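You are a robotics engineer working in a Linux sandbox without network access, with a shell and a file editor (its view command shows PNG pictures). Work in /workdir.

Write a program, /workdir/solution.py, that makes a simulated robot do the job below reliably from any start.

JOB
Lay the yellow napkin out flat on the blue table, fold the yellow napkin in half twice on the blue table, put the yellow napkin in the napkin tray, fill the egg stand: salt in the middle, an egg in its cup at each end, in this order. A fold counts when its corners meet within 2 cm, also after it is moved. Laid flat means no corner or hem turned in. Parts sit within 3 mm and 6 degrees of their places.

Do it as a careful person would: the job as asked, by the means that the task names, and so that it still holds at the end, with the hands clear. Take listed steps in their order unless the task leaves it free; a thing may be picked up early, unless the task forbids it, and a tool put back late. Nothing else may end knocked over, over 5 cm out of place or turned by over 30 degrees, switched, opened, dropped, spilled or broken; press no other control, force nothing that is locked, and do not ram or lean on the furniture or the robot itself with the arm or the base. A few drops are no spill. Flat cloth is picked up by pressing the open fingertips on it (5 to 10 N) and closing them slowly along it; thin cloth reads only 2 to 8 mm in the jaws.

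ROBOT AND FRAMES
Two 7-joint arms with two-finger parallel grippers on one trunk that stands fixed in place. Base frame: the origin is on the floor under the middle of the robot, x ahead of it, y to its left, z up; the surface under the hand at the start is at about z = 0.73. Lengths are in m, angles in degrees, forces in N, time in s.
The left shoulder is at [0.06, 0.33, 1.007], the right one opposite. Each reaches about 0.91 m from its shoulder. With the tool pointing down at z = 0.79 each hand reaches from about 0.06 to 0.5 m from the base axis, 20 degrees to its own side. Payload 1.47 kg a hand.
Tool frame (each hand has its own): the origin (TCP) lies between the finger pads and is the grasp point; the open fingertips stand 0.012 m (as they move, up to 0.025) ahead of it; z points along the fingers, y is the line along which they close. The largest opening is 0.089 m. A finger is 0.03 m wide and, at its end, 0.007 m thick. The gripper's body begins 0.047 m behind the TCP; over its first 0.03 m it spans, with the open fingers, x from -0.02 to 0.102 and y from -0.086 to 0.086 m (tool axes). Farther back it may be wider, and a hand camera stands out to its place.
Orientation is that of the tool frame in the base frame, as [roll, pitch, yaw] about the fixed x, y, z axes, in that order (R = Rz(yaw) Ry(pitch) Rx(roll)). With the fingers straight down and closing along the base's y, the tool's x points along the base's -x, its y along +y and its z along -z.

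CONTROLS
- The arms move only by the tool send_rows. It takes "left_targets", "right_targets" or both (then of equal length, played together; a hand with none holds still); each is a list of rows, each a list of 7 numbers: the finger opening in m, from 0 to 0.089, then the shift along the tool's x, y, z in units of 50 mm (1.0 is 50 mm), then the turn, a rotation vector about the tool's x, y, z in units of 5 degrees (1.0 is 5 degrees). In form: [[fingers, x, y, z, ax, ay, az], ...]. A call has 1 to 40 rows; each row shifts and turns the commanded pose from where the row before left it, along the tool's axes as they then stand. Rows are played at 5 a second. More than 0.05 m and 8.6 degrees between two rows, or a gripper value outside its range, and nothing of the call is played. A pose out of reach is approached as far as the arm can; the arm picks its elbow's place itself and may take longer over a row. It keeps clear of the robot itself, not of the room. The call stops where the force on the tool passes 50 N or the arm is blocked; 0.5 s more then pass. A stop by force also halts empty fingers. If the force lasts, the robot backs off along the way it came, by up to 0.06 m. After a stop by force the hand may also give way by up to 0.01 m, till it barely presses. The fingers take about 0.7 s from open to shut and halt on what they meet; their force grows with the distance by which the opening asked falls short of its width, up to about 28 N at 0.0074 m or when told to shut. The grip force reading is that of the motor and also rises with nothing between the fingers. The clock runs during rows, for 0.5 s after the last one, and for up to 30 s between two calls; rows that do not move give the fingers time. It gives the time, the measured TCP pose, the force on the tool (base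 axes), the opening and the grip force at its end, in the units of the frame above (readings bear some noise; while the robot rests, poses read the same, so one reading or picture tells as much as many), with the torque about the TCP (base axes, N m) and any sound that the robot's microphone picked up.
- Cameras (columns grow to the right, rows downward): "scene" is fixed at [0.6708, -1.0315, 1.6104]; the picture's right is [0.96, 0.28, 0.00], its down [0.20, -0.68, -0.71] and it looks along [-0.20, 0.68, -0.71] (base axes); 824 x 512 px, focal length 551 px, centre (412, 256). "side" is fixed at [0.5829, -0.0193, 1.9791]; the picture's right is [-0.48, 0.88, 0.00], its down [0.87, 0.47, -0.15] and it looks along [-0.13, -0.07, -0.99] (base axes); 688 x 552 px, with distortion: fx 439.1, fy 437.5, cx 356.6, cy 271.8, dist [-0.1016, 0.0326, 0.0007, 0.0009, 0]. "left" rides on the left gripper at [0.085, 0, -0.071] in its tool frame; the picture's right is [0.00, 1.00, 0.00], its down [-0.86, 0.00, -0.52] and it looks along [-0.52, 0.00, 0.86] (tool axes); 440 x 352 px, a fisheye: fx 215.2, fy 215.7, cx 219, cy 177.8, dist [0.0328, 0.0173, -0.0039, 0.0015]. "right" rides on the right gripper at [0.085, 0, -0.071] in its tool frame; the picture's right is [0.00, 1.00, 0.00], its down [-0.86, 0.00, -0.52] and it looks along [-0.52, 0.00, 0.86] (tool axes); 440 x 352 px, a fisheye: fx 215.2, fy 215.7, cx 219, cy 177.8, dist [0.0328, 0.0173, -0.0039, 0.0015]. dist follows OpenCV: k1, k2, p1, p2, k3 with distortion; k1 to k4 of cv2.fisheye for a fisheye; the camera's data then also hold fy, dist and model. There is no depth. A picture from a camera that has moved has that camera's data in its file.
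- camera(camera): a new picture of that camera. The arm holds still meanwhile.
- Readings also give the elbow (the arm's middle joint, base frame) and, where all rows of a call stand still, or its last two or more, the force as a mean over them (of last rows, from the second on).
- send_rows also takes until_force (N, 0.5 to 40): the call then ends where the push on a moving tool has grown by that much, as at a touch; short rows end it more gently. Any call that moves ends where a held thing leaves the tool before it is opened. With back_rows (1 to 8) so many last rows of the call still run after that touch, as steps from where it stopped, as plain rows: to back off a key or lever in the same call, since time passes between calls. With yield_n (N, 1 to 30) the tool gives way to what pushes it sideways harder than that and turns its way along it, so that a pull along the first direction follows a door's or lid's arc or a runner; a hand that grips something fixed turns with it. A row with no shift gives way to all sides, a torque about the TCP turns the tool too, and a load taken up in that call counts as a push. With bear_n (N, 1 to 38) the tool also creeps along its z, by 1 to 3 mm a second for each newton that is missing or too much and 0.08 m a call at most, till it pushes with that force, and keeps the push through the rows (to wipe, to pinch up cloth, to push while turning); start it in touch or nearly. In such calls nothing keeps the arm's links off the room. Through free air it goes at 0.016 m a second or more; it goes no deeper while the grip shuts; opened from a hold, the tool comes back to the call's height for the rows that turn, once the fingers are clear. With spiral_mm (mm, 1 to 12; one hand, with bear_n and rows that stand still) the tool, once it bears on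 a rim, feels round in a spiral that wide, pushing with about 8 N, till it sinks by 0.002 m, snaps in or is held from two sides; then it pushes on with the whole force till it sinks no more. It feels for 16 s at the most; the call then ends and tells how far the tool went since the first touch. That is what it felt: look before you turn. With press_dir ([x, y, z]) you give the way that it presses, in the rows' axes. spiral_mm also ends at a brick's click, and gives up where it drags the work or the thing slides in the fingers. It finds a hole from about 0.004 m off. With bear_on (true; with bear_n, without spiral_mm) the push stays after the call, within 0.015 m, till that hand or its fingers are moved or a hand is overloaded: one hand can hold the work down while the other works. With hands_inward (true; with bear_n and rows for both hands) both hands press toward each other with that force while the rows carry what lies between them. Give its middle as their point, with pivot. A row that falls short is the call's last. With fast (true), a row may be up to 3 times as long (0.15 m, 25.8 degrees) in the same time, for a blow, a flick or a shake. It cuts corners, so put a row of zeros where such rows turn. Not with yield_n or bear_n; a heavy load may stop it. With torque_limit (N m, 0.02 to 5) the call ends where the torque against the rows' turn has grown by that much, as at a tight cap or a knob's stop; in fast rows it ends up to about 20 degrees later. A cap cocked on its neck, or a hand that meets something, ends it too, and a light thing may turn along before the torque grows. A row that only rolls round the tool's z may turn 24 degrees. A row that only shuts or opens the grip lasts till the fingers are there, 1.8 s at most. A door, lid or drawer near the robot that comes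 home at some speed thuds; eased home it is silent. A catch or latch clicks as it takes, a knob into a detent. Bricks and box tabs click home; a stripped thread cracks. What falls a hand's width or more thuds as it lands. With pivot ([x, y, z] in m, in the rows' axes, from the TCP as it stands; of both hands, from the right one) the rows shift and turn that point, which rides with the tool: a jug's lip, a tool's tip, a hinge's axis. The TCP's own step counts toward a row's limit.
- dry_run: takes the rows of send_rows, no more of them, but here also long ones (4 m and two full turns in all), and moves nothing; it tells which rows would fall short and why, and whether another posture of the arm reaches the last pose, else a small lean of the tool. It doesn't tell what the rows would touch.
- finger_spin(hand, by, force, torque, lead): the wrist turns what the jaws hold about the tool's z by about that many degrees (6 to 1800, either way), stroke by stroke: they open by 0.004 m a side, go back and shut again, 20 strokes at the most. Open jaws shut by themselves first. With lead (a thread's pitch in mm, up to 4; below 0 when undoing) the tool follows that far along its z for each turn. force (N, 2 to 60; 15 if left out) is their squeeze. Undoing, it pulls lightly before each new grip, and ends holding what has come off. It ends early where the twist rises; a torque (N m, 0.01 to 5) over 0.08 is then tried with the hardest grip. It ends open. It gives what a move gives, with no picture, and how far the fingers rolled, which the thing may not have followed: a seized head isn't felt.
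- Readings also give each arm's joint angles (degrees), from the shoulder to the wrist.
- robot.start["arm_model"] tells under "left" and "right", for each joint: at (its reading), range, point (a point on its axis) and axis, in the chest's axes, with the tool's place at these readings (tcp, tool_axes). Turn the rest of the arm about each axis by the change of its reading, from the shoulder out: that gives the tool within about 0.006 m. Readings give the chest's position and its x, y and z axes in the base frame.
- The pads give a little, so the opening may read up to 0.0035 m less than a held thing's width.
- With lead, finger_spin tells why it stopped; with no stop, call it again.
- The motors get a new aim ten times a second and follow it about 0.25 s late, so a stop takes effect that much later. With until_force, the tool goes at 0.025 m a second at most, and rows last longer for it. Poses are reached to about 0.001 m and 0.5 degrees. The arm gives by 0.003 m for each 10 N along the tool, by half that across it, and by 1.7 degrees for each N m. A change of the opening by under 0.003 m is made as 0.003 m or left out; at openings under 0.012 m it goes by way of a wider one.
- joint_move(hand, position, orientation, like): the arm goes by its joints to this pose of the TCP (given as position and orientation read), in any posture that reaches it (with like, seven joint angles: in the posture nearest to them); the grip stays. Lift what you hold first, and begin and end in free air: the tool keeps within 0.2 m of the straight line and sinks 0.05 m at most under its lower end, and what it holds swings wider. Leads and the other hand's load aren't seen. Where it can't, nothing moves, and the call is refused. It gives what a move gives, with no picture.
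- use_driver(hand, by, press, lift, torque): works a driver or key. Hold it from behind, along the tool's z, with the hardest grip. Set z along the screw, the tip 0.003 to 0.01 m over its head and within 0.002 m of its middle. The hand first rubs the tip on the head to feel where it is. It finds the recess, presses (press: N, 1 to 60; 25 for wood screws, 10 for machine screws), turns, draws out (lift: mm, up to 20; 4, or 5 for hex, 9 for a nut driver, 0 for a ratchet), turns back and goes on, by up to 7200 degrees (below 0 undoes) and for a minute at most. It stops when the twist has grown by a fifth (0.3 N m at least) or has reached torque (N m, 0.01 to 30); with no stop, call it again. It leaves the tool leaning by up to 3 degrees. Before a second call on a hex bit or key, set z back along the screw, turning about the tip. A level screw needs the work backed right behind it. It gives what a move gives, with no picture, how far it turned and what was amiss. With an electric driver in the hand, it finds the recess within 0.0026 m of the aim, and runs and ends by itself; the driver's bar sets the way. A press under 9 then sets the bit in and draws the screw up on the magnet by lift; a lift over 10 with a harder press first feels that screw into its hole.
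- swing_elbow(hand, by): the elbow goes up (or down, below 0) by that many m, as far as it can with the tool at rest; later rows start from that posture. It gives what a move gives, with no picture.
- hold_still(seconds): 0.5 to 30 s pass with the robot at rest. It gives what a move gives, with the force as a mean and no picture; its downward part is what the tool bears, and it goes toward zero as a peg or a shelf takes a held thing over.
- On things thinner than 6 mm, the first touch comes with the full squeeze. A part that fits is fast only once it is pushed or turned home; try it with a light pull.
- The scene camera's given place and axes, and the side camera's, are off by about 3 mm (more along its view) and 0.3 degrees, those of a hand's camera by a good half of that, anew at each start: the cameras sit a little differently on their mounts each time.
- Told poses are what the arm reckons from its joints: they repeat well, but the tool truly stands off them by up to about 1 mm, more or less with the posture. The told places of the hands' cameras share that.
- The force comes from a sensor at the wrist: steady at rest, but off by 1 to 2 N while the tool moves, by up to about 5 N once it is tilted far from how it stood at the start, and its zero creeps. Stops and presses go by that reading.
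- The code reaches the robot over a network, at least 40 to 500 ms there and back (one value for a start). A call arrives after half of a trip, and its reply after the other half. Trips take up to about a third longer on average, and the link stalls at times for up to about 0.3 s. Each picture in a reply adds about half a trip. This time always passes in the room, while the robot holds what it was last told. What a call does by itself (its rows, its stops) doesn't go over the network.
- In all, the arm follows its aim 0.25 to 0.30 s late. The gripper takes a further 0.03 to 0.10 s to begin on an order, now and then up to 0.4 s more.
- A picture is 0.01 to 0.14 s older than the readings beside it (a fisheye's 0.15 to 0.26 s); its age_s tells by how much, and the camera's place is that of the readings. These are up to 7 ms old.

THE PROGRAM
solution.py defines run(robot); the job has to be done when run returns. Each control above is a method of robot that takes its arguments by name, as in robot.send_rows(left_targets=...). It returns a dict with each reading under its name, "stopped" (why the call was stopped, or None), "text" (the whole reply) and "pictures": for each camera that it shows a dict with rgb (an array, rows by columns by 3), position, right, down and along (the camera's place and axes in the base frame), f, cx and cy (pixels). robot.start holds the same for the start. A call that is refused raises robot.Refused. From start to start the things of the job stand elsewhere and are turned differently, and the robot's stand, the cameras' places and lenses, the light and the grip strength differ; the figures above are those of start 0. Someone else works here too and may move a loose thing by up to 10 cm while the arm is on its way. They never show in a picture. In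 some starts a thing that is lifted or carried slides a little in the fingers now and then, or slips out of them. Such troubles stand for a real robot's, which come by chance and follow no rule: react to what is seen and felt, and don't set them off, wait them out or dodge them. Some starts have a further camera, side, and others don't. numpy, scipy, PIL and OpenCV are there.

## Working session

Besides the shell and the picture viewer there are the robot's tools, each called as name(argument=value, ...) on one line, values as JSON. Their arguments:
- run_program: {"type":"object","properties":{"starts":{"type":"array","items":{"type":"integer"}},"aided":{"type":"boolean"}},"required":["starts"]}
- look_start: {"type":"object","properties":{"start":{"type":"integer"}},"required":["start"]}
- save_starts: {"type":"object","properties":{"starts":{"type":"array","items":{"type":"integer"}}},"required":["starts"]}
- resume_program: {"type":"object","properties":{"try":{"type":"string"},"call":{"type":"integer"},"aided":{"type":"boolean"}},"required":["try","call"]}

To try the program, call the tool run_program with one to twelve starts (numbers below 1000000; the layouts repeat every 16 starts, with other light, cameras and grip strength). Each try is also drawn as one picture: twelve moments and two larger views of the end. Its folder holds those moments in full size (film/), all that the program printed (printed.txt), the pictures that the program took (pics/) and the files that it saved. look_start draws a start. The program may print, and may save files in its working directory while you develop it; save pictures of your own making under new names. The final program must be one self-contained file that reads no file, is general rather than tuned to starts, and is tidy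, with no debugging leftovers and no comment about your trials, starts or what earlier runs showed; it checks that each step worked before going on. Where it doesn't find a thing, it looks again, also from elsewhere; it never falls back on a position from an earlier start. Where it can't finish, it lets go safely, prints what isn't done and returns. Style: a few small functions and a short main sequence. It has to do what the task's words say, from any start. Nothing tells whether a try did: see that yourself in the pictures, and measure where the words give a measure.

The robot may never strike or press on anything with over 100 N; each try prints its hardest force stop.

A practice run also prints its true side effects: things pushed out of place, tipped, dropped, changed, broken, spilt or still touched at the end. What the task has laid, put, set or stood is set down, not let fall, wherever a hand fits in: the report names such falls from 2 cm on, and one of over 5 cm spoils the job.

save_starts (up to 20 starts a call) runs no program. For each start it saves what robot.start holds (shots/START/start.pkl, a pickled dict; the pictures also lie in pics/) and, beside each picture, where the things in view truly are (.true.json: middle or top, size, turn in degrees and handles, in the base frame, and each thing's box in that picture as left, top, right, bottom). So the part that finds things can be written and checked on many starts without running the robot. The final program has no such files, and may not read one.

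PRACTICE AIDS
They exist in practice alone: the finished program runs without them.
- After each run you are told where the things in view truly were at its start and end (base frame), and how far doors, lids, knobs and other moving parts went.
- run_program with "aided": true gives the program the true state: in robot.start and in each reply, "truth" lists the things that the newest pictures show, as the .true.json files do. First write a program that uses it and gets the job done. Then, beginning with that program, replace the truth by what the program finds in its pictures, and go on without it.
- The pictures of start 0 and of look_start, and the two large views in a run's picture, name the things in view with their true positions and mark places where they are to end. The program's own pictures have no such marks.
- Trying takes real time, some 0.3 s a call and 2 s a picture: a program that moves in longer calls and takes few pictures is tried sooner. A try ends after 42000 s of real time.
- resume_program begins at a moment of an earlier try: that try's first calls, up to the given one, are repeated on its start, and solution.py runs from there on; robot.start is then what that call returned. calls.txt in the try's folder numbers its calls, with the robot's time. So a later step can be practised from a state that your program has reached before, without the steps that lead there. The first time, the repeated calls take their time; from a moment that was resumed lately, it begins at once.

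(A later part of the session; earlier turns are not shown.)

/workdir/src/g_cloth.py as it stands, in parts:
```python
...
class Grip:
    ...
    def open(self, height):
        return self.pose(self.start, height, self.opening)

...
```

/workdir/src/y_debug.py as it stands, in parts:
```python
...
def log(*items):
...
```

```bash
cd /workdir && cat runs/043*/log.txt | cut -c1-260; echo; cat runs/044*/log.txt | cut -c1-400 | head -30; cat dev/stages.py; cat src/y_debug.py
```

```text
 225.9 view 1 0.517 [0.336, 0.165, 0.341, 0.168] [2.0, 3.0, 3.0, 3.0] own=[[0.314, -0.191, 0.735], [0.32, -0.189, 0.731], [0.318, 0.141, 0.733], [0.306, 0.132, 0.741]] top=0.744 open=0.5
 225.9 quad [[0.3054, 0.1423], [0.311, -0.1936], [0.4756, -0.1941], [0.4736, 0.1473]]
 225.9 joints [8, -30, 4, 129, 2, 80, 101] [28, -2, 6, 101, 0, 81, 124]
 225.9 SLIDE -85 [0.0786, -0.0155]
 240.2 TRUTH slid apart 331 own=[[0.296, 0.022, 0.735], [0.299, 0.015, 0.731], [0.626, 0.05, 0.731], [0.618, 0.06, 0.736]] top=0.744 open=0.5
 242.8 view 2 0.510 [0.165, 0.34, 0.165, 0.336] [4.0, 2.0, 2.0, 3.0] own=[[0.296, 0.022, 0.735], [0.299, 0.015, 0.731], [0.626, 0.05, 0.731], [0.618, 0.06, 0.736]] top=0.744 open=0.5
 242.8 quad [[0.2928, 0.0246], [0.3093, -0.1392], [0.6473, -0.1033], [0.6269, 0.0607]]
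 242.8 joints [-2, -31, 10, 130, 6, 80, 97] [47, -2, -13, 101, 0, 81, 124]
 242.8 OVERHANG -5.749 [[0.2928, 0.0246], [0.3093, -0.1392], [0.6473, -0.1033], [0.6269, 0.0607]] [[0.248, 0.0419], [0.248, -0.1227], [0.5879, -0.1208], [0.584, 0.0444]]
 253.3 TRUTH slid apart 332 own=[[0.248, 0.034, 0.734], [0.257, 0.02, 0.721], [0.58, 0.031, 0.731], [0.574, 0.041, 0.736]] top=0.744 open=0.5
 253.3 True
 253.3 bar [0.249, -0.0404] 0.121
 256.9 above [[248, 34, 4], [257, 20, -9], [580, 31, 1], [574, 41, 6]] [49.5, 49.9] [0.0, -0.4, 0.3] [0.4, 0.5, -0.5]
 258.9 under [[248, 34, 4], [257, 20, -9], [580, 31, 1], [574, 41, 6]] [76.0, 73.7] [-6.7, 4.3, 3.5] [-4.5, -3.7, 0.1]
 261.0 raised [[249, 28, 23], [256, 21, -2], [580, 31, 1], [574, 41, 6]] [40.2, 39.8] [-4.0, -0.7, -2.2] [-2.9, 0.8, -0.2]
 263.3 shut [[250, 31, 24], [263, 13, 0], [580, 31, 1], [574, 41, 6]] [2.3, 2.0] [0.0, -3.6, 0.8] [0.2, 3.9, -0.4]
 264.9 lifted [[252, 31, 43], [266, 13, 19], [580, 31, 1], [574, 41, 6]] [2.3, 2.0] [0.2, -4.7, 0.3] [0.1, 5.0, -0.4]
 270.2 hung [[241, 32, 335], [248, -64, 213], [263, -96, -18], [267, 6, 10]] [1.6, 2.0] [-0.1, -4.4, 0.1] [0.5, 3.6, -0.2]
 276.8 look [[376, 30, 100], [439, -53, 3], [285, -74, 3], [320, 23, 1]] [2.0, 2.0] [0.6, -4.8, -0.2] [0.2, 4.5, -0.1]
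 276.8 corners [0.3115, 0.0144] None expected [[0.305, 0.0419], [0.305, -0.1227]]
 276.8 aim [0.3795, -0.015] [0.3825, -0.0973] 0.000
 280.8 down [[387, -27, 30], [443, -56, 4], [285, -74, 3], [320, 23, 1]] [2.0, 2.0] [0.8, -5.7, 0.4] [0.2, 5.5, -0.5]
 283.6 released [[361, -17, 8], [443, -55, 5], [285, -75, 3], [320, 23, 1]] [19.9, 19.5] [0.2, -0.3, 0.4] [0.1, 1.2, 0.5]
 287.7 view 5 0.356 [0.19, 0.224, 0.219, 0.165] [1.0, 18.0, 14.0, 16.0] own=[[0.361, -0.017, 0.738], [0.443, -0.055, 0.735], [0.285, -0.075, 0.733], [0.32, 0.023, 0.731]] top=0.763 open=0.35
 287.7 quad [[0.3144, -0.0024], [0.294, -0.1908], [0.5164, -0.1688], [0.472, 0.046]]
 287.7 joints [-1, -30, 10, 129, 5, 80, 97] [79, -9, -40, 106, -6, 81, 130]

 225.9 view 1 0.517 [0.336, 0.165, 0.342, 0.168] [2.0, 4.0, 3.0, 3.0] own=[[0.314, -0.191, 0.735], [0.32, -0.189, 0.731], [0.318, 0.141, 0.733], [0.306, 0.132, 0.741]] top=0.744 open=0.5
 225.9 quad [[0.3058, 0.1425], [0.3105, -0.1932], [0.4754, -0.1941], [0.474, 0.1477]]
 225.9 joints [8, -29, 4, 129, 2, 80, 101] [28, -2, 6, 101, 0, 81, 124]
 225.9 SLIDE -85 [0.0786, -0.0157]
 240.3 TRUTH slid apart 330 own=[[0.297, 0.022, 0.735], [0.3, 0.015, 0.731], [0.626, 0.052, 0.731], [0.619, 0.062, 0.736]] top=0.744 open=0.5
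 242.8 view 2 0.509 [0.163, 0.34, 0.165, 0.336] [2.0, 2.0, 3.0, 4.0] own=[[0.297, 0.022, 0.735], [0.3, 0.015, 0.731], [0.626, 0.052, 0.731], [0.619, 0.062, 0.736]] top=0.744 open=0.5
 242.8 quad [[0.2938, 0.0226], [0.3104, -0.14], [0.6483, -0.1025], [0.6271, 0.0611]]
 242.8 joints [-1, -30, 10, 129, 5, 81, 97] [47, -2, -13, 100, -1, 82, 124]
 242.8 OVERHANG -5.843 [[0.2938, 0.0226], [0.3104, -0.14], [0.6483, -0.1025], [0.6271, 0.0611]] [[0.244, 0.0402], [0.244, -0.1232], [0.5839, -0.1204], [0.5795, 0.0446]]
 253.2 TRUTH slid apart 333 own=[[0.245, 0.035, 0.734], [0.254, 0.021, 0.72], [0.578, 0.032, 0.731], [0.572, 0.042, 0.737]] top=0.744 open=0.5
 253.2 True
 255.2 view 3 0.510 [0.169, 0.337, 0.16, 0.335] [5.0, 1.0, 1.0, 3.0] own=[[0.245, 0.035, 0.734], [0.254, 0.021, 0.72], [0.578, 0.032, 0.731], [0.572, 0.042, 0.737]] top=0.744 open=0.5
 255.2 quad [[0.2431, 0.0381], [0.2443, -0.1312], [0.5811, -0.1222], [0.5783, 0.038]]
 255.2 joints [-2, -30, 11, 129, 6, 81, 96] [48, 2, -16, 96, 1, 82, 122]
 255.2 bar [0.247, -0.0536] 0.109
 259.1 SHORT {'left': [0.008, 0.064, 0.105], 'right': [0.015, -0.037, 0.103]} ["right hand out of reach, approached as far as the arm can: row 1 (row 1: the arm would meet the robot's body; short by 0.018 m and 0.0 degrees)"]
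 259.1 under [[245, 35, 4], [254, 21, -10], [578, 32, 1], [572, 42, 7]] [50.3, 34.3] [0.1, -0.2, 0.2] [0.7, 0.5, -0.3]
 260.9 SHORT {'left': [0.01, 0.052, 0.078], 'right': [0.016, -0.032, 0.09]} ["right hand out of reach, approached as far as the arm can: row 1 (row 1: the arm would meet the robot's body; short by 0.005 m and 0.0 degrees)"]
 260.9 touch [[245, 35, 4], [254, 21, -10], [578, 32, 1], [572, 42, 7]] [74.5, 51.5] [0.0, 0.0, 0.3] [0.7, 0.7, -0.2]
 262.8 SHORT {'left': [0.01, 0.044, 0.05], 'right': [0.018, -0.029, 0.076]} ["right hand out of reach, approached as far as the arm can: row 1 (row 1: the arm would meet the robot's body; short by 0.008 m and 0.0 degrees)"]
 262.8 raised [[245, 35, 4], [254, 21, -10], [578, 32, 1], [572, 42, 7]] [58.5, 40.6] [0.1, -0.4, 0.3] [0.6, 0.5, -0.3]
 264.6 SHORT {'left': [0.0, 0.04, 0.047], 'right': [0.008, -0.028, 0.076]} ["right hand out of reach, approached as far as the arm can: row 1 (row 1: the arm would meet the robot's body; short by 0.004 m and 0.0 degrees)"]
 264.6 shoved [[245, 35, 4], [254, 21, -10], [578, 32, 1], [572, 42, 7]] [39.4, 27.7] [0.0, -0.2, 0.4] [0.7, 0.4, -0.5]
 266.5 SHORT {'left': [0.0, 0.024, 0.048], 'right': [0.008, -0.021, 0.084]} ["right hand out of reach, approached as far as the arm can: row 1 (row 1: the arm would meet the robot's body; short by 0.017 m and 0.0 degrees)"]
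 266.5 shut [[245, 35, 4], [254, 21, -10], [578, 32, 1], [572, 42, 7]] [28.5, 19.5] [0.1, -0.3, 0.3] [0.9, 0.6, -0.5]
 268.4 SHORT {'left': [-0.004, 0.019, 0.026], 'right': [0.003, -0.021, 0.068]} ["right hand out of reach, approached as far as the arm can: row 1 (row 1: the arm would meet the robot's body; short by 0.014 m and 0.0 degrees)"]
 273.3 hung [[245, 35, 4], [254, 21, -10], [578, 32, 1], [572, 42, 7]] [0.0, 0.0] [0.4, -0.3, 0.0] [0.8, 0.5, 0.0]
 280.1 look [[245, 35, 4], [254, 21, -10], [578, 32, 1], [572, 42, 7]] [0.0, 0.0] [0.2, -0.5, 0.3] [0.6, 0.5, -0.3]
 280.1 corners None None expected [[0.305, 0.0324], [0.305, -0.1266]]
 280.1 aim [0.416, 0.0265] [0.426, -0.0595] 0
import cv2, numpy as np, sys
im = cv2.imread(sys.argv[1] + '/stages.png')
t = [im[:, i * 400:(i + 1) * 400] for i in range(im.shape[1] // 400)]
t += [np.zeros_like(t[0])] * (10 - len(t))
cv2.imwrite('v/m.jpg', np.vstack([np.hstack(t[:5]), np.hstack(t[5:10])]))

# ---- debugging
ARMS = []
NOTES = [0]
RNG = []
LAST = []


def log(*items):
    def short(v):
        if isinstance(v, (float, np.floating)):
            return f'{v:.3f}'
        if isinstance(v, np.ndarray):
            return str(np.round(v, 4).tolist())
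        if isinstance(v, dict) and 'own_corners' in v:
            return f"own={v['own_corners']} top={v['top_z']} open={v['lies_open']}"
        return v.split('; the commanded')[0][:200] if isinstance(v, str) else str(v)
    with open('log.txt', 'a') as f:
        f.write(f"{ARMS[0].state['time']:6.1f} " + ' '.join(short(v) for v in items) + '\n')


def napkin(arms, fresh=False):
    if fresh:
        arms.state.update(arms.robot.camera(camera='scene'))
    t = arms.state.get('truth') or []
    found = [o for o in (t['things'] if isinstance(t, dict) else t) if o['name'] == 'yellow napkin']
    return found[0] if found else None


SCENES = [(.67, -1.03), (.76, -1.04), (.48, .76), (.62, .54), (.76, .59), (.15, -.87), (.75, -.92), (.71, .47), (.5, 1.14), (.01, .42), (.7, .74), (.63, 1.24), (.72, -.97), (.72, -.93), (.61, .96), (.76, .96)]


def layout():
    return int(np.linalg.norm(np.array(SCENES) - ARMS[0].robot.start['pictures']['scene']['position'][:2], axis=1).argmin())


def retune():
    if layout() % 2:
        HEMS[1] = Hem((0.022, 0.016), 0.029, 0.021)


def inspect(arms, o):
    if not 0.2 < o.spread < 0.35:
        return
    corner = o.facing(-heading(0))[0]
    p = at(corner + 0.085 * heading(180), 0.81)
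    arms.travel({'left': (at(p, 0.95), down(180), OPEN), 'right': aside('right', o.middle)}, {'left': (p, down(180), OPEN)})
    NOTES[0] += 1
    pic = arms.picture('left')
    view = Overhead(pic, corner + (0.02, -0.02), 0.06, TABLE + 0.005, 0.00025)
    im = np.ascontiguousarray(cv2.remap(pic['rgb'], view.uv, None, cv2.INTER_CUBIC)[::-1, ::-1, ::-1])
    c = truth(arms, 'close')
    for q in c:
        q = (view.lens + (q - view.lens) * (view.z - view.lens[2]) / (q[2] - view.lens[2]))[:2]
        cv2.circle(im, tuple(int(round(x)) for x in (np.array(im.shape[1::-1]) - 1 - (q - view.origin)[::-1] / view.cell)), 3, (0, 255, 0), -1)
    cv2.putText(im, str(round(1000 * spatial.distance.pdist(c).max())), (5, 470), 0, 1, (0, 0, 0), 2)
    cv2.imwrite(f'close_{NOTES[0]:02d}.png', im)
    arms.travel({'left': (at(p, 0.95),)}, {'left': aside('left', o.middle)})


def truth(arms, tag):
    n = napkin(arms, True)
    if n:
        c = np.array(n['own_corners'])
        log('TRUTH', tag, 'apart', round(1000 * spatial.distance.pdist(c).max()), n)
        return c


def shot(arms, hand, tag):
    NOTES[0] += 1
    im = cv2.resize(arms.picture(hand)['rgb'][20:290, 70:370, ::-1], None, fx=2, fy=2, interpolation=cv2.INTER_CUBIC)
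    cv2.imwrite(f'shot_{NOTES[0]:02d}_{tag}.png', im)


def mark(o, bar):
    name, im, px = LAST
    for g in bar.grips:
        cv2.arrowedLine(im, px(g.start - g.site.inward * g.opening / 2), px(g.start + g.site.inward * g.opening / 2), (0, 0, 255) if g.hand == 'right' else (255, 0, 0), 3, tipLength=.3)
    cv2.imwrite(name, im)


def peek(arms, hands, tag):
    NOTES[0] += 1
    crops = [arms.picture(h)['rgb'][140:290, 145:295, ::-1] for h in hands]
    im = cv2.resize(np.hstack(crops + [np.zeros_like(crops[0])] * (2 - len(crops))), None, fx=2, fy=2, interpolation=cv2.INTER_CUBIC)
    cv2.putText(im, f"{arms.state['time']:.0f} {tag} {[round(arms.width(h) * 1000, 1) for h in hands]}", (5, 290), 0, .8, (0, 255, 0), 2)
    cv2.imwrite(f'peek_{NOTES[0]:02d}_{tag}.png', im)


def note(arms, o):
    pic = o.view.pic
    view = Overhead(pic, o.view.xy.mean((0, 1)), 0.26)
    im = np.ascontiguousarray(cv2.remap(pic['rgb'], view.uv, None, cv2.INTER_CUBIC)[::-1, ::-1, ::-1])
    px = lambda p: tuple(int(round(x)) for x in (np.array(im.shape[1::-1]) - 1 - (np.asarray(p[:2]) - view.origin)[::-1] / view.cell))
    for i in o.tips:
        if o.corner(i) > 0:
            cv2.putText(im, f'{o.corner(i):.1f}', px(o.rim[i]), 0, .7, (255, 255, 255), 2)
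    n = napkin(arms, True)
    for p in n['own_corners'] if n else []:
        cv2.drawMarker(im, px(p), (0, 255, 0), 0, 12, 2)
    cv2.putText(im, f"t={arms.state['time']:.0f} a={o.spread:.2f}", (5, 510), 0, 1, (0, 0, 0), 2)
    NOTES[0] += 1
    cv2.imwrite(f'nap_{NOTES[0]:02d}.png', im)
    LAST[:] = f'nap_{NOTES[0]:02d}.png', im, px
    log('view', NOTES[0], o.spread, np.round(o.sides(), 3), np.round(o.blunt() * 1000), n)
    log('quad', o.quadrangle())
    log('joints', *(np.round(arms.state[h + '_joint angles']).astype(int) for h in HANDS))


def note_things(arms, view, found, merit):
    pic = [p for p in arms.state['pictures'].values()][-1]
    im = np.ascontiguousarray(cv2.remap(pic['rgb'], view.uv, None, cv2.INTER_CUBIC)[..., ::-1])
    names = {'cup': 'egg cup', 'egg': 'boiled egg', 'salt': 'salt shaker', 'holder': 'pulp egg holder', 'stand': 'egg stand', 'tray': 'tray'}
    NOTES[0] += 1
    for t in found:
        cv2.polylines(im, [np.round((view.silhouette(t.body()) - view.origin) / view.cell * 8).astype(np.int32)[:, ::-1]], True, (0, 0, 255), 1, cv2.LINE_AA, 3)
        T = arms.state.get('truth') or []
        T = [o.get('centre', o.get('top')) for o in (T['things'] if isinstance(T, dict) else T) if o['name'] == names[t.kind]]
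        error = min((t.xy - c[:2] for c in T), key=np.linalg.norm) * 1000 if T else None
        log('seen', NOTES[0], t.kind, t.xy, t.foot, 'lying' if t.lying else '', round(t.yaw), merit, 'err', None if error is None else np.round(error, 1))
    cv2.imwrite(f'thing_{NOTES[0]:02d}.png', im[::-1, ::-1])


def seated(arms):
    T = arms.state.get('truth') or []
    T = T['things'] if isinstance(T, dict) else T
    stand = [o['centre'] for o in T if o['name'] == 'egg stand']
    if not stand:
        return 'no stand in truth'
    rel = lambda o: np.round((np.array(o['centre']) - stand[0]) * 1000).astype(int).tolist()[:2]
    return ' '.join(f"{o['name'].split()[-1]}{rel(o)}z{o['foot_top_z'][0]}t{o['tilt']}".replace(' ', '') for o in T
                    if o['name'] in ('egg cup', 'boiled egg', 'salt shaker') and abs(rel(o)[0]) < 40)
```

```bash
cd /workdir && python3 dev/stages.py runs/043* ; ls runs/043*; ls runs/041*; cat exp/e41.py; cat runs/041*/printed.txt | head -60
```

```text
calls.txt
film
film.png
log.txt
nap_01.png
nap_02.png
nap_05.png
pics
printed.txt
shot_03_lookleft.png
shot_04_lookright.png
solution.py
stages.png
calls.txt
film
film.png
log.txt
pics
printed.txt
solution.py


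def sideways(hand, pitch, roll, yaw):
    return turn((0, 1, 0), -roll) @ turn((1, 0, 0), -SIDE[hand] * (90 - pitch)) @ down(yaw)


def run(robot):
    arms = Arms(robot)
    ARMS.append(arms)
    for yaw in (0, 180):
        arms.travel({h: ((0.36, 0.2 * SIDE[h] - 0.05, 0.97), down(yaw * SIDE[h]), 0.04) for h in HANDS})
        arms.travel({h: ((0.34, 0.2 * SIDE[h] - 0.05, 0.92), sideways(h, 55, 0, yaw), 0.04) for h in HANDS})
        log('joints', *(np.round(arms.state[h + '_joint angles']).astype(int) for h in HANDS))
        for hand, ys in (('left', (0.13, -0.1)), ('right', (-0.35, -0.2, -0.1))):
            for front, y in itertools.product((0.27, 0.37), ys):
                row = ''
                for pitch in (15, 30, 45):
                    for roll, z in ((0, 0.70), (35, 0.70), (-45, 1.04)):
                        axes = sideways(hand, pitch, roll, yaw)
                        p = np.array([front - 0.02, y, z]) - TIPS * axes[:, 2]
                        rows, _ = arms.rows([{hand: (at(p, 0.9), sideways(hand, 45, 0, yaw))}, {hand: (p, axes)}], 0.09, 22)
                        text = robot.dry_run(**{hand + '_targets': rows[hand]})['text']
                        row += '.' if 'fall short' not in text else 'X'
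                        if 'fall short' in text:
                            log(yaw, hand, front, y, pitch, roll, text)
                    row += ' '
                print(yaw, hand, front, y, row)
0 left 0.27 0.13 XX. XX. .X. 
0 left 0.27 -0.1 XX. XX. .X. 
0 left 0.37 0.13 ... ... ... 
0 left 0.37 -0.1 ... ... ... 
0 right 0.27 -0.35 XX. XX. .X. 
0 right 0.27 -0.2 XX. XX. .X. 
0 right 0.27 -0.1 XX. XX. .X. 
0 right 0.37 -0.35 X.. ... .X. 
0 right 0.37 -0.2 X.. ... ... 
0 right 0.37 -0.1 ... ... ... 
180 left 0.27 0.13 .X. .X. .X. 
180 left 0.27 -0.1 ... .X. .X. 
180 left 0.37 0.13 ... ... ... 
180 left 0.37 -0.1 ... ... ... 
180 right 0.27 -0.35 ... .X. .X. 
180 right 0.27 -0.2 ... .X. .X. 
180 right 0.27 -0.1 XX. XX. .X. 
180 right 0.37 -0.35 ... ... ... 
180 right 0.37 -0.2 ... ... ... 
180 right 0.37 -0.1 ... ... ... 
```

View /workdir/v/m.jpg

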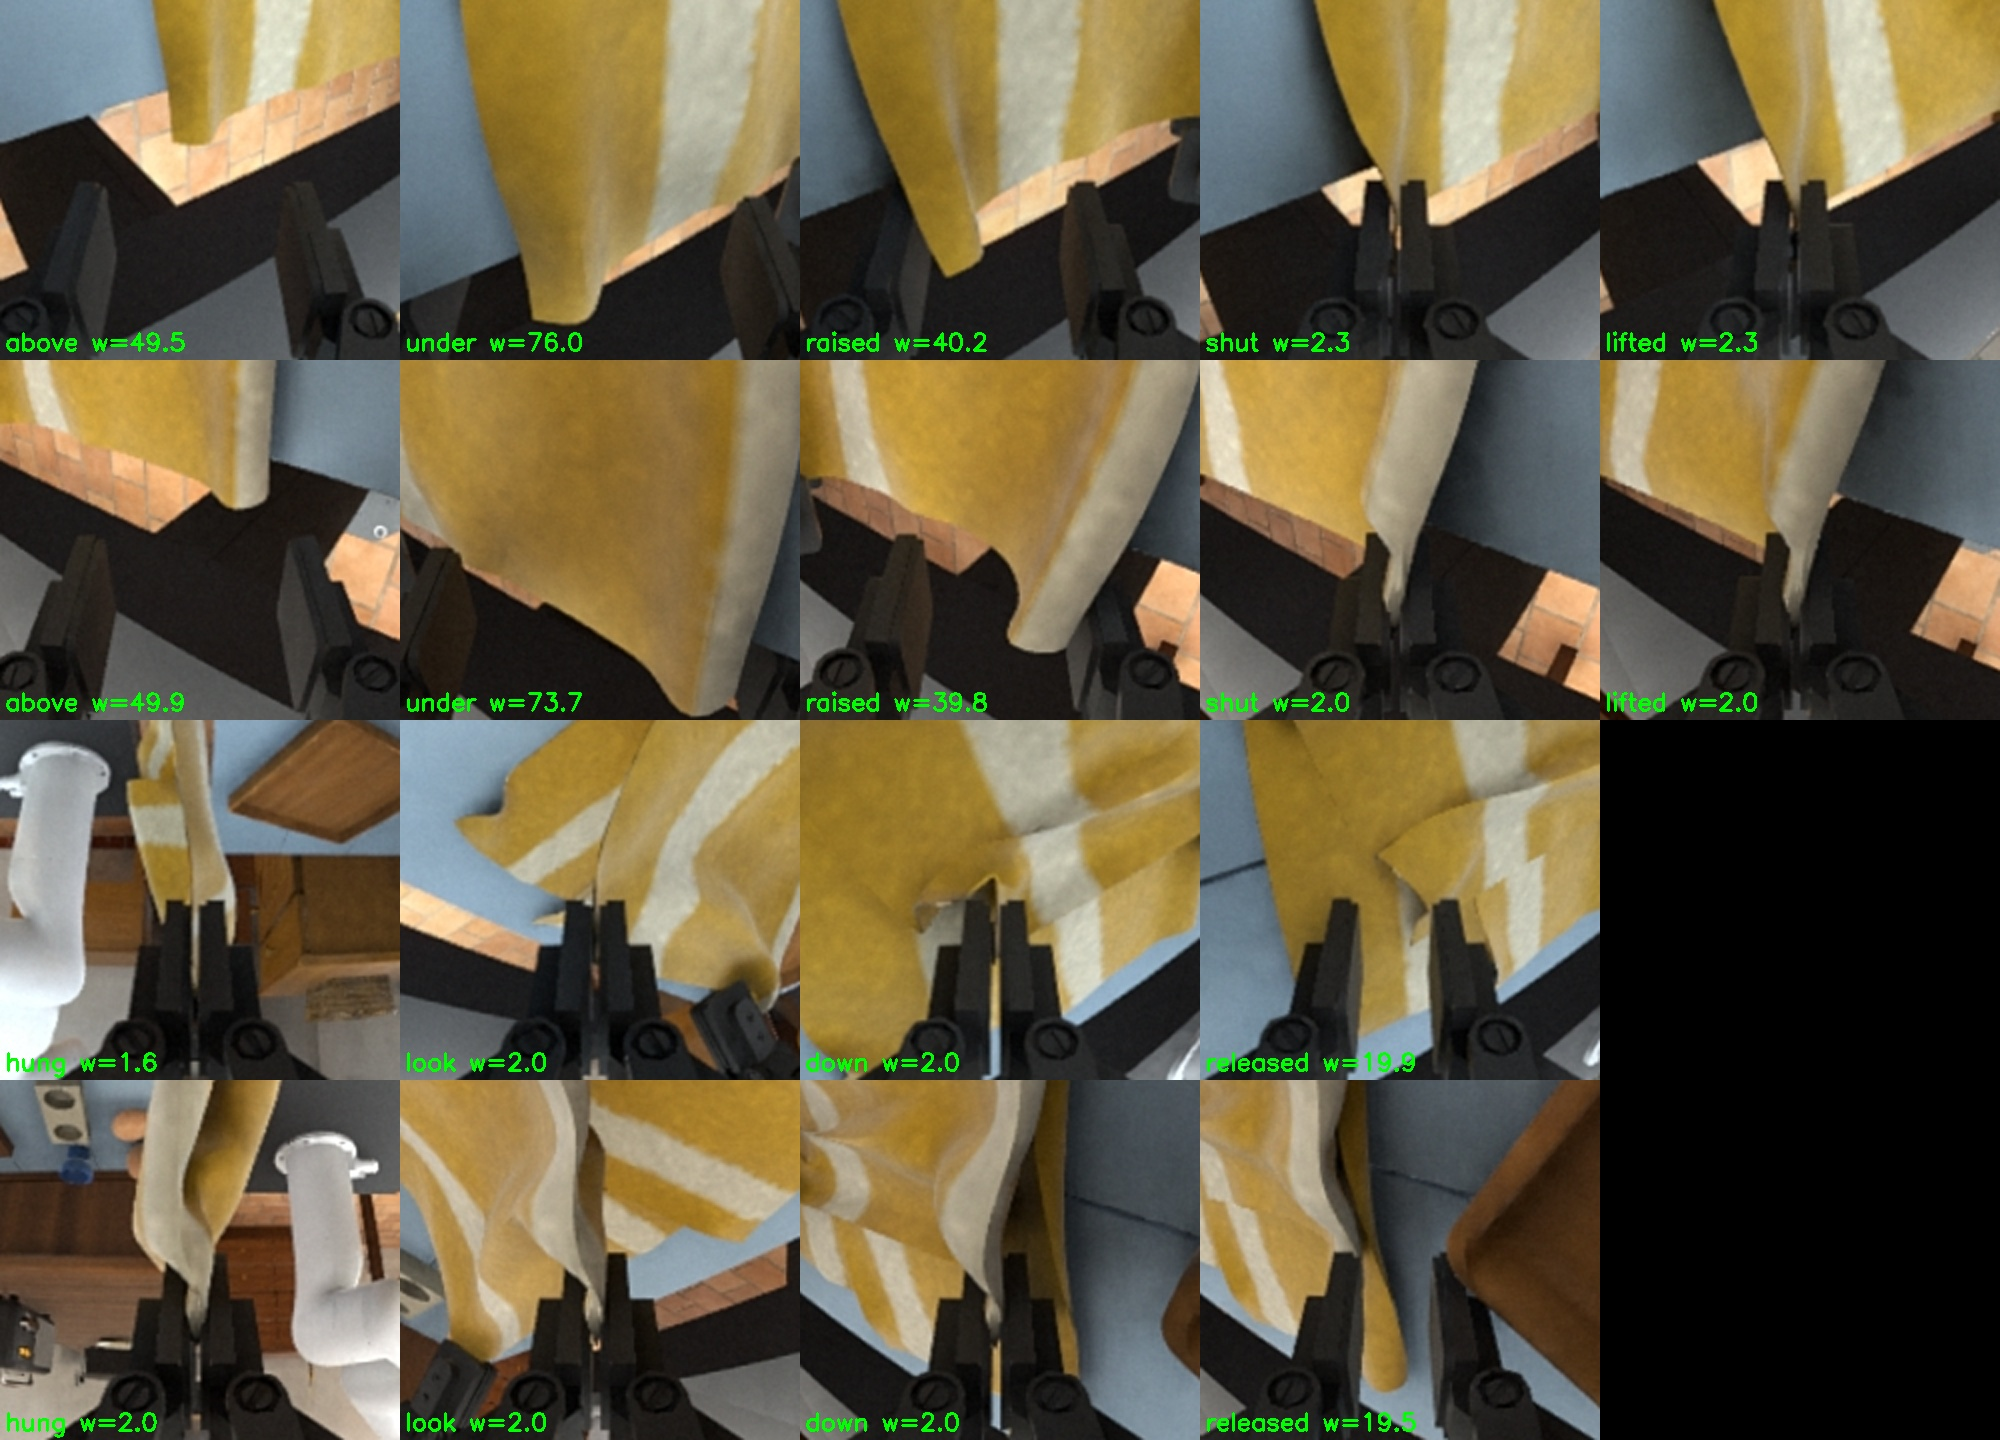

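```bash
cd /workdir && cat > dev/curls.py <<'EOF'
import sys, re, ast, numpy as np
np.set_printoptions(linewidth=200)
for d in sys.argv[1:]:
    lines = open(d + '/log.txt').read().split('\n')
    print('==', d)
    own = None
    events = []
    for l in lines:
        m = re.search(r'own=(\[\[.*?\]\])', l)
        prev = own
        if m: own = np.array(ast.literal_eval(m.group(1))) * 1000 - [0, 0, 730]
        t = l[:7]
        if ' BAR ' in l:
            bar = re.sub(r'\{.*', '', l[11:])
        if ' pinch ' in l and own is not None:
            g = ast.literal_eval(re.search(r'pinch (\[\(.*\)\])', l).group(1))
            near = []
            for h, xy, yaw, lean in g:
                dist = np.linalg.norm(own[:, :2] - np.array(xy) * 1000, axis=1)
                near.append(h + ''.join(f'{k}({dist[k]:.0f})' for k in range(4) if dist[k] < 62))
            print(t, 'pinch', near, bar if 'bar' in dir() else '', l[l.rfind('[', 0, l.rfind('[') ):][-20:])
            bar = ''
        if ' view ' in l and m:
            print(t, '   view', l.split()[3], 'z', own[:, 2].round().astype(int).tolist(), 'apart', round(max(np.linalg.norm(a - b) for a in own for b in own)))
        if any(k in l for k in ('FLAT', 'HALF', 'QUARTER')): print(l[:24])
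        if 'QUARTER' in l:
            print('        ', (own - [*own[:, :2].mean(0), 0]).round().astype(int).tolist())
            break
EOF
python3 dev/curls.py runs/040_start{64,65,66,67,68,69,70,73,74,75,78,79} | cut -c1-150
```

```text
== runs/040_start64
  65.7     view 0.193 z [1, 3, 1, 1] apart 174
  79.4     view 0.193 z [1, 3, 1, 1] apart 174
  93.3  pinch ['l3(42)', 'r2(56)'] 1.151   4 0.118 [0.0, 0.0] facing -0.263  33] [0.0036, 0.0033]
 113.9     view 0.418 z [1, 1, 3, 1] apart 269
 125.6  pinch ['l0(34)', 'r1(33)'] 2.358   49 0.181 [1.0, 0.87] facing 0.781  48] [0.0021, 0.0021]
 145.9     view 0.926 z [17, 2, 1, 1] apart 436
 158.0  pinch ['l3(30)', 'r2(27)'] 3.450   4 0.289 [0.0, 1.0] facing 0.992  33] [0.0021, 0.0015]
 177.6     view 1.026 z [1, 3, 4, 19] apart 469
 189.4  pinch ['l3(21)', 'r2(29)'] 4.731 whole  -6 0.297 [0.19, 1.0] facing -0.997  21] [0.0015, 0.0021]
 205.2     view 1.010 z [1, 3, 3, 9] apart 465
 217.7  pinch ['l3(25)', 'r2(30)'] 5.092 whole  -1 0.304 [0.18, 1.0] facing -0.988  36] [0.0015, 0.0021]
 232.0     view 1.020 z [1, 4, 2, 8] apart 465
 232.0 FLAT
 244.8     view 1.011 z [1, 4, 2, 8] apart 465
 255.3  pinch ['l0(30)', 'r1(28)']  24] [0.0024, 0.0024]
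 271.1     view 0.511 z [5, 10, 8, 1] apart 327
 271.1 HALF 0.006 [0.335
 287.5     view 0.513 z [4, 10, 8, 1] apart 327
 299.1  pinch ['l1(36)2(53)', 'r']  39] [0.0084, 0.0045]
 304.1     view 0.481 z [4, 18, 2, 1] apart 303
 316.3  pinch ['l1(46)2(52)', 'r']  39] [0.0033, 0.0036]
 331.8     view 0.250 z [15, 15, 3, 1] apart 41
 331.8 QUARTER 0.028 [0.
         [[20, 19, 15], [-7, -12, 15], [-9, -1, 3], [-4, -5, 1]]
== runs/040_start65
  42.8     view 0.228 z [1, 1, 38, 1] apart 207
  57.3     view 0.228 z [1, 1, 38, 1] apart 207
  68.9  pinch ['l3(33)', 'r1(11)'] 0.400   -16 0.179 [0.0, 0.0] facing 0.513  84] [0.0021, 0.0032]
  86.1     view 0.496 z [1, 1, 1, 1] apart 311
  96.6  pinch ['l', 'r0(38)'] 2.939   -42 0.140 [0.0, 1.0] facing 0.997  21] [0.0021, 0.0021]
 112.5     view 0.862 z [3, 21, 1, 1] apart 460
 123.7  pinch ['l1(25)', 'r0(26)'] 5.276 whole toward 90 0.297 [1.0, 1.0] facing 0.991  21] [0.0015, 0.0021]
 138.9     view 1.004 z [1, 9, 1, 1] apart 441
 150.5  pinch ['l1(23)', 'r0(27)'] 5.381 whole  -1 0.297 [0.8, 1.0] facing 0.989  21] [0.0015, 0.0021]
 167.3     view 1.025 z [14, 1, 1, 9] apart 468
 180.9  pinch ['l1(27)', 'r0(22)'] 5.670 whole  1 0.302 [0.64, 1.0] facing -1.000  72] [0.0015, 0.0015]
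 196.0     view 1.033 z [10, 1, 1, 9] apart 474
 208.5  pinch ['l1(26)', 'r0(25)'] 5.497 whole  0 0.305 [0.48, 1.0] facing -0.999  36] [0.0021, 0.0015]
 223.7     view 1.032 z [11, 4, 2, 9] apart 474
 223.7 FLAT
 236.0     view 1.027 z [11, 3, 1, 9] apart 473
 246.6  pinch ['l2(33)', 'r3(20)']  76] [0.0021, 0.0015]
 261.7     view 0.516 z [1, 14, 18, 13] apart 332
 261.7 HALF 0.010 [0.164
 279.1     view 0.517 z [1, 14, 18, 13] apart 332
 291.5  pinch ['l0(55)3(41)', 'r']  087] [0.0051, 0.008]
 306.7     view 0.248 z [4, 1, 1, 14] apart 18
 306.7 QUARTER 0.007 [0.
         [[10, -3, 4], [-5, 0, 1], [-2, 8, 1], [-3, -5, 14]]
== runs/040_start66
  71.2     view 0.197 z [1, 1, 1, 1] apart 184
  85.5     view 0.197 z [1, 1, 1, 1] apart 184
  98.6  pinch ['l3(38)', 'r1(41)2(48)'] 1.256   20 0.160 [0.0, 0.0] facing -0.068  57] [0.0024, 0.0024]
 118.8     view 0.487 z [1, 13, 5, 4] apart 284
 131.8  pinch ['l3(46)', 'r0(30)2(48)'] 3.074   -43 0.182 [0.0, 1.0] facing 0.981  01] [0.0019, 0.0092]
 149.2     view 0.961 z [1, 1, 1, 14] apart 454
 161.5  pinch ['l2(28)', 'r1(30)'] 4.388 whole toward -3 0.274 [0.3, 0.14] facing 0.982  41] [0.0016, 0.0019]
 178.5     view 1.011 z [1, 1, 3, 23] apart 462
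 192.3  pinch ['l3(17)', 'r0(31)'] 5.576 whole  -3 0.294 [0.76, 1.0] facing -0.998  49] [0.0016, 0.0019]
 207.0     view 1.014 z [9, 1, 1, 22] apart 460
 219.6  pinch ['l3(18)', 'r0(28)'] 4.937 whole  -2 0.302 [0.55, 0.0] facing -0.994  05] [0.0016, 0.0105]
 233.4     view 1.015 z [1, 1, 1, 10] apart 461
 246.0  pinch ['l3(25)', 'r0(26)'] 5.463 whole  2 0.295 [0.64, 0.49] facing -0.978  81] [0.0016, 0.0019]
 261.7     view 1.009 z [14, 1, 1, 9] apart 455
 261.7 FLAT
 272.1  pinch ['l2(30)', 'r1(25)']  19] [0.0019, 0.0019]
 290.9     view 0.488 z [1, 2, 1, 1] apart 326
 290.9 HALF 0.012 [0.329
 307.4     view 0.487 z [2, 3, 1, 1] apart 327
 319.0  pinch ['l0(53)1(47)', 'r']  73] [0.0027, 0.0041]
 327.7     view 0.441 z [1, 22, 1, 1] apart 278
 339.3     view 0.441 z [1, 20, 1, 1] apart 278
 349.2     view 0.441 z [1, 20, 1, 1] apart 278
 359.1     view 0.441 z [1, 20, 1, 1] apart 278
 359.1 QUARTER 0.140 [0.
         [[-144, -26, 1], [-110, -25, 20], [123, 31, 1], [130, 20, 1]]
== runs/040_start67
  68.7     view 0.232 z [1, 4, 1, 1] apart 196
  83.5     view 0.232 z [1, 4, 1, 1] apart 196
  95.6  pinch ['l3(36)', 'r'] 1.893   -16 0.124 [0.0, 0.0] facing 0.993  025] [0.002, 0.0025]
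 111.4     view 0.664 z [2, 1, 6, 8] apart 346
 124.9  pinch ['l1(37)', 'r2(37)'] 5.231 whole toward 80 0.298 [1.0, 1.0] facing 1.000  .002] [0.002, 0.002]
 139.6     view 0.958 z [1, 2, 14, 2] apart 459
 152.7  pinch ['l0(26)', 'r3(32)'] 5.645 whole  3 0.300 [0.75, 1.0] facing -1.000   0.002] [0.0, 0.002]
 160.6     view 0.988 z [1, 4, 13, 1] apart 459
 160.6 FLAT
 174.3     view 0.996 z [1, 4, 13, 1] apart 460
 186.7  pinch ['l1(33)', 'r2(32)']  .002] [0.002, 0.002]
 204.8     view 0.481 z [3, 5, 15, 7] apart 328
 204.8 HALF 0.011 [0.151
 222.6     view 0.480 z [4, 4, 14, 7] apart 331
 234.4  pinch ['l2(36)3(34)', 'r']  39] [0.0031, 0.0039]
 250.8     view 0.474 z [4, 5, 15, 1] apart 326
 262.9  pinch ['l2(41)3(35)', 'r']  53] [0.0028, 0.0045]
 280.1     view 0.258 z [5, 7, 24, 0] apart 30
 280.1 QUARTER 0.009 [0.
         [[3, 2, 5], [7, 6, 7], [-8, 4, 24], [-1, -12, 0]]
== runs/040_start68
  70.0     view 0.200 z [1, 2, 1, 1] apart 206
  84.6     view 0.200 z [1, 2, 1, 1] apart 206
  98.1  pinch ['l3(45)', 'r0(53)1(53)'] 0.999   -6 0.144 [0.0, 0.0] facing 0.430  58] [0.0019, 0.0019]
 116.1     view 0.657 z [1, 11, 6, 5] apart 241
 129.0  pinch ['l3(41)', 'r0(34)'] 2.994   -41 0.215 [0.0, 1.0] facing 0.625  16] [0.0019, 0.0016]
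 146.1     view 0.830 z [33, 9, 1, 1] apart 405
 147.8     view 0.824 z [33, 9, 1, 1] apart 405
 161.2  pinch ['l2(24)', 'r1(29)'] 3.690   0 0.290 [0.53, 1.0] facing 0.709  0.007] [0.0, 0.0016]
 167.8     view 0.826 z [32, 6, 1, 1] apart 383
 180.2  pinch ['l2(44)', 'r1(32)'] 3.536   1 0.247 [0.0, 1.0] facing 0.989  67] [0.0016, 0.0016]
 196.3     view 1.034 z [1, 8, 3, 1] apart 467
 196.3 FLAT
 207.8  pinch ['l3(33)', 'r0(30)']  08] [0.0019, 0.0016]
 224.3     view 0.518 z [2, 1, 1, 2] apart 327
 224.3 HALF 0.010 [0.167
 241.2     view 0.514 z [2, 1, 1, 1] apart 326
 252.3  pinch ['l0(38)1(32)', 'r']  19] [0.0019, 0.0019]
 268.8     view 0.320 z [3, 1, 3, 11] apart 130
 268.8 QUARTER 0.043 [0.
         [[-24, 34, 3], [80, -17, 1], [-44, -55, 3], [-10, 39, 11]]
== runs/040_start69
  81.8     view 0.219 z [1, 1, 1, 1] apart 223
  99.2     view 0.219 z [1, 1, 1, 1] apart 223
 115.6  pinch ['l3(41)', 'r1(40)2(50)'] 1.139   21 0.152 [0.0, 0.0] facing 0.294  08] [0.0023, 0.0027]
 135.9     view 0.534 z [2, 6, 1, 1] apart 330
 138.8     view 0.533 z [2, 6, 1, 1] apart 330
 154.8  pinch ['l', 'r0(37)'] 2.968   -63 0.176 [0.0, 0.97] facing 0.998  19] [0.0019, 0.0019]
 175.8     view 0.839 z [6, 8, 1, 9] apart 436
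 190.8  pinch ['l1(26)', 'r0(25)'] 3.501 whole toward 79 0.283 [0.0, 1.0] facing 0.705  15] [0.0015, 0.0015]
 209.9     view 1.015 z [12, 13, 1, 1] apart 464
 209.9 FLAT
 226.6  pinch ['l1(24)', 'r0(33)']  19] [0.0015, 0.0019]
 249.9     view 0.520 z [3, 21, 2, 1] apart 334
 249.9 HALF 0.013 [0.334
 270.4     view 0.518 z [4, 18, 6, 1] apart 333
 285.8  pinch ['l0(30)3(36)', 'r']  23] [0.0019, 0.0023]
 308.2     view 0.273 z [1, 4, 1, 2] apart 181
 308.2 QUARTER 0.015 [0.
         [[-26, 52, 1], [-12, 56, 4], [-47, -16, 1], [85, -91, 2]]
== runs/040_start70
  99.9     view 0.200 z [1, 2, 1, 1] apart 205
 116.1     view 0.200 z [1, 2, 1, 1] apart 205
 129.7  pinch ['l3(24)', 'r1(38)2(56)'] 1.120   12 0.144 [0.0, 0.0] facing -0.298  036] [0.0026, 0.002]
 148.4     view 0.445 z [2, 1, 9, 1] apart 275
 158.2     view 0.445 z [2, 1, 9, 1] apart 275
 172.0  pinch ['l0(32)', 'r'] 1.627   55 0.170 [0.44, 0.0] facing 0.982  036] [0.002, 0.0023]
 189.8     view 0.473 z [12, 26, 1, 17] apart 308
 202.4  pinch ['l0(54)', 'r3(29)'] 1.632   -77 0.236 [0.0, 0.0] facing 0.904  036] [0.002, 0.0017]
 222.2     view 0.997 z [1, 1, 1, 1] apart 462
 222.2 FLAT
 235.3  pinch ['l1(33)', 'r2(32)']  .002] [0.002, 0.002]
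 254.1     view 0.468 z [1, 4, 1, 1] apart 334
 254.1 HALF 0.011 [0.333
 272.2     view 0.478 z [1, 6, 3, 2] apart 332
 285.0  pinch ['l2(37)3(35)', 'r']  089] [0.002, 0.0092]
 303.3     view 0.330 z [-7, 7, 5, 1] apart 171
 303.3 QUARTER 0.056 [0.
         [[-67, -59, -7], [-17, 51, 7], [-19, 46, 5], [103, -38, 1]]
== runs/040_start73
  43.6     view 0.224 z [1, 3, 1, 1] apart 192
  59.1     view 0.224 z [1, 3, 1, 1] apart 192
  72.3  pinch ['l3(43)', 'r2(42)'] 1.230   -17 0.133 [0.0, 0.0] facing -0.722  002] [0.0101, 0.002]
  92.1     view 0.569 z [1, 2, 34, 1] apart 326
 105.1  pinch ['l0(31)', 'r1(32)'] 3.348   14 0.230 [1.0, 0.0] facing 0.998  025] [0.002, 0.0025]
 121.4     view 0.863 z [12, 1, 1, 1] apart 423
 135.4  pinch ['l0(25)', 'r3(24)'] 3.941   -87 0.302 [0.35, 0.79] facing 0.998  048] [0.0017, 0.002]
 154.0     view 1.015 z [20, 1, 8, 13] apart 451
 167.2  pinch ['l1(27)', 'r2(27)'] 5.835 whole toward -3 0.298 [0.81, 1.0] facing 0.996  002] [0.0017, 0.002]
 181.5     view 1.012 z [22, 1, 12, 12] apart 448
 181.5 FLAT
 195.0  pinch ['l1(33)', 'r2(33)']  .002] [0.002, 0.002]
 214.2     view 0.485 z [1, 2, 16, 1] apart 328
 214.2 HALF 0.010 [0.332
 236.1     view 0.484 z [1, 2, 15, 1] apart 328
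 249.8  pinch ['l2(59)3(50)', 'r']  045] [0.0028, 0.002]
 268.3     view 0.251 z [14, 12, 10, 3] apart 25
 268.3 QUARTER 0.008 [0.
         [[-1, 6, 14], [8, 6, 12], [-8, 4, 10], [0, -16, 3]]
== runs/040_start74
  25.0     view 0.192 z [1, 1, 27, 2] apart 228
  42.3     view 0.192 z [1, 1, 27, 2] apart 228
  57.0  pinch ['l3(17)', 'r1(52)2(5)'] 0.969   -27 0.172 [0.0, 0.0] facing 0.600  64] [0.0024, 0.0032]
  79.7     view 0.463 z [1, 2, 15, 19] apart 312
  94.9  pinch ['l3(20)', 'r0(34)'] 2.441   -47 0.211 [0.0, 1.0] facing 0.639  048] [0.002, 0.0016]
 114.1     view 0.954 z [10, 1, 1, 24] apart 449
 128.2  pinch ['l2(28)', 'r1(29)'] 5.399 whole toward 6 0.300 [1.0, 1.0] facing 0.997  24] [0.0004, 0.0024]
 134.9     view 0.945 z [10, 1, 8, 25] apart 442
 148.8  pinch ['l2(28)', 'r1(32)'] 3.895   9 0.280 [1.0, 0.6] facing 0.424  .002] [0.002, 0.002]
 168.7     view 0.843 z [1, 5, 1, 17] apart 394
 182.7  pinch ['l3(24)', 'r0(28)'] 3.644   -8 0.284 [0.0, 1.0] facing 0.998  .002] [0.002, 0.002]
 199.8     view 1.034 z [13, 1, 1, 1] apart 465
 199.8 FLAT
 214.1  pinch ['l2(29)', 'r1(32)']  24] [0.0088, 0.0024]
 234.8     view 0.489 z [1, 2, 1, 1] apart 326
 234.8 HALF 0.010 [0.336
 254.3     view 0.489 z [1, 2, 1, 1] apart 327
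 269.3  pinch ['l0(50)1(50)', 'r']  48] [0.0032, 0.0044]
 291.2     view 0.174 z [13, 7, 1, 1] apart 24
 291.2 QUARTER 0.033 [0.
         [[-5, -4, 13], [-5, 5, 7], [15, 3, 1], [-4, -5, 1]]
== runs/040_start75
  72.6     view 0.217 z [1, 1, 1, 1] apart 187
  88.0     view 0.217 z [1, 1, 1, 1] apart 187
 101.3  pinch ['l3(18)', 'r1(15)2(57)'] 1.783   4 0.169 [0.0, 0.37] facing -0.096  28] [0.0024, 0.0024]
 119.6     view 0.548 z [1, 2, 3, 15] apart 284
 132.4  pinch ['l3(12)', 'r0(36)'] 3.114   -51 0.211 [0.0, 1.0] facing 0.993  84] [0.0015, 0.0088]
 149.1     view 0.860 z [7, 1, 13, 28] apart 436
 162.3  pinch ['l1(29)', 'r0(29)'] 5.320 whole toward 90 0.305 [1.0, 1.0] facing 0.999  24] [0.0024, 0.0024]
 177.6     view 1.014 z [1, 1, 1, 9] apart 463
 190.2  pinch ['l2(27)', 'r3(26)'] 5.589 whole  -1 0.296 [0.71, 1.0] facing -0.998   0.002] [0.0, 0.002]
 196.7     view 1.006 z [1, 1, 1, 10] apart 460
 196.7 FLAT
 208.5  pinch ['l1(33)', 'r0(28)']  032] [0.0024, 0.002]
 226.2     view 0.516 z [1, 3, 1, 1] apart 334
 226.2 HALF 0.008 [0.166
 245.1     view 0.512 z [2, 3, 1, 1] apart 332
 256.7  pinch ['l0(35)3(37)', 'r']  024] [0.002, 0.0024]
 274.3     view 0.272 z [7, 2, 3, 1] apart 21
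 274.3 QUARTER 0.008 [0.
         [[-7, 6, 7], [3, 5, 2], [5, 3, 3], [-2, -13, 1]]
== runs/040_start78
  51.0     view 0.249 z [1, 2, 1, 6] apart 223
  66.7     view 0.250 z [1, 2, 1, 6] apart 223
  80.4  pinch ['l3(37)', 'r2(36)'] 1.048   11 0.135 [0.0, 0.0] facing 0.047  29] [0.0019, 0.0029]
  99.3     view 0.369 z [1, 36, 15, 10] apart 296
 112.6  pinch ['l3(24)', 'r0(35)2(41)'] 1.969   -31 0.239 [0.0, 1.0] facing 0.269  67] [0.0017, 0.0017]
 131.1     view 0.721 z [11, 1, 1, 8] apart 408
 145.1  pinch ['l', 'r1(42)'] 3.344   -2 0.197 [0.92, 0.0] facing 0.997  19] [0.0024, 0.0019]
 161.2     view 0.892 z [1, 12, 1, 10] apart 427
 163.4     view 0.882 z [1, 12, 1, 10] apart 427
 176.7  pinch ['l0(31)', 'r1(27)'] 4.260 whole toward 85 0.292 [1.0, 1.0] facing 0.991  77] [0.0019, 0.0079]
 196.8     view 0.404 z [11, 16, 29, 1] apart 404
 210.8  pinch ['l3(28)', 'r0(34)'] 2.562 whole  78 0.299 [0.0, 0.0] facing -0.933  17] [0.0019, 0.0017]
 225.8     view 0.826 z [1, 3, 1, 10] apart 442
 228.0     view 0.822 z [1, 3, 1, 10] apart 442
 240.6  pinch ['l2(28)', 'r3(24)'] 3.809   -23 0.297 [0.67, 0.74] facing 1.000  17] [0.0017, 0.0017]
 257.0     view 1.017 z [11, 1, 6, 4] apart 466
 257.0 FLAT
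 268.8  pinch ['l1(31)', 'r0(28)']  72] [0.0017, 0.0072]
 287.4     view 0.516 z [16, 3, 6, 8] apart 327
 287.4 HALF 0.010 [0.164
 306.3     view 0.513 z [16, 2, 6, 7] apart 327
 319.7  pinch ['l0(48)3(44)', 'r']  06] [0.0103, 0.0024]
 325.3     view 0.499 z [25, 2, 6, 13] apart 321
 338.6  pinch ['l0(53)3(47)', 'r']  67] [0.0031, 0.0031]
 356.0     view 0.246 z [12, 10, 10, 10] apart 34
 356.0 QUARTER 0.008 [0.
         [[-16, 6, 12], [18, 0, 10], [1, 6, 10], [-3, -12, 10]]
== runs/040_start79
  74.1     view 0.169 z [1, 1, 1, 1] apart 224
  89.7     view 0.168 z [1, 1, 1, 1] apart 224
 105.6  pinch ['l3(23)', 'r1(41)'] 0.963   -2 0.160 [0.0, 0.0] facing 0.112  034] [0.0023, 0.003]
 127.2     view 0.513 z [1, 15, 3, 1] apart 325
 140.7  pinch ['l3(37)', 'r0(36)'] 4.821 whole toward -34 0.270 [0.0, 1.0] facing 0.907  19] [0.0076, 0.0019]
 160.6     view 0.984 z [5, 12, 4, 3] apart 455
 173.3  pinch ['l2(27)', 'r1(23)'] 5.440 whole  2 0.288 [0.57, 1.0] facing -0.870  .0019] [0.0, 0.0019]
 179.7     view 0.985 z [5, 15, 4, 3] apart 452
 192.0  pinch ['l2(28)', 'r1(22)'] 3.708 whole  2 0.281 [0.92, 1.0] facing -0.851  19] [0.0019, 0.0019]
 209.7     view 1.012 z [1, 17, 14, 2] apart 463
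 209.7 FLAT
 222.1  pinch ['l3(34)', 'r0(31)']  23] [0.0019, 0.0023]
 241.6     view 0.514 z [4, 1, 1, 3] apart 331
 241.6 HALF 0.012 [0.165
 261.0     view 0.511 z [4, 1, 1, 3] apart 331
 274.0  pinch ['l0(54)1(48)', 'r']  049] [0.008, 0.0049]
 279.4     view 0.491 z [2, 1, 1, 3] apart 308
 292.1  pinch ['l0(53)1(50)', 'r']  76] [0.0046, 0.0076]
 309.0     view 0.257 z [2, 1, 1, 11] apart 36
 309.0 QUARTER 0.014 [0.
         [[0, 2, 2], [1, 1, 1], [-10, -15, 1], [10, 13, 11]]
```

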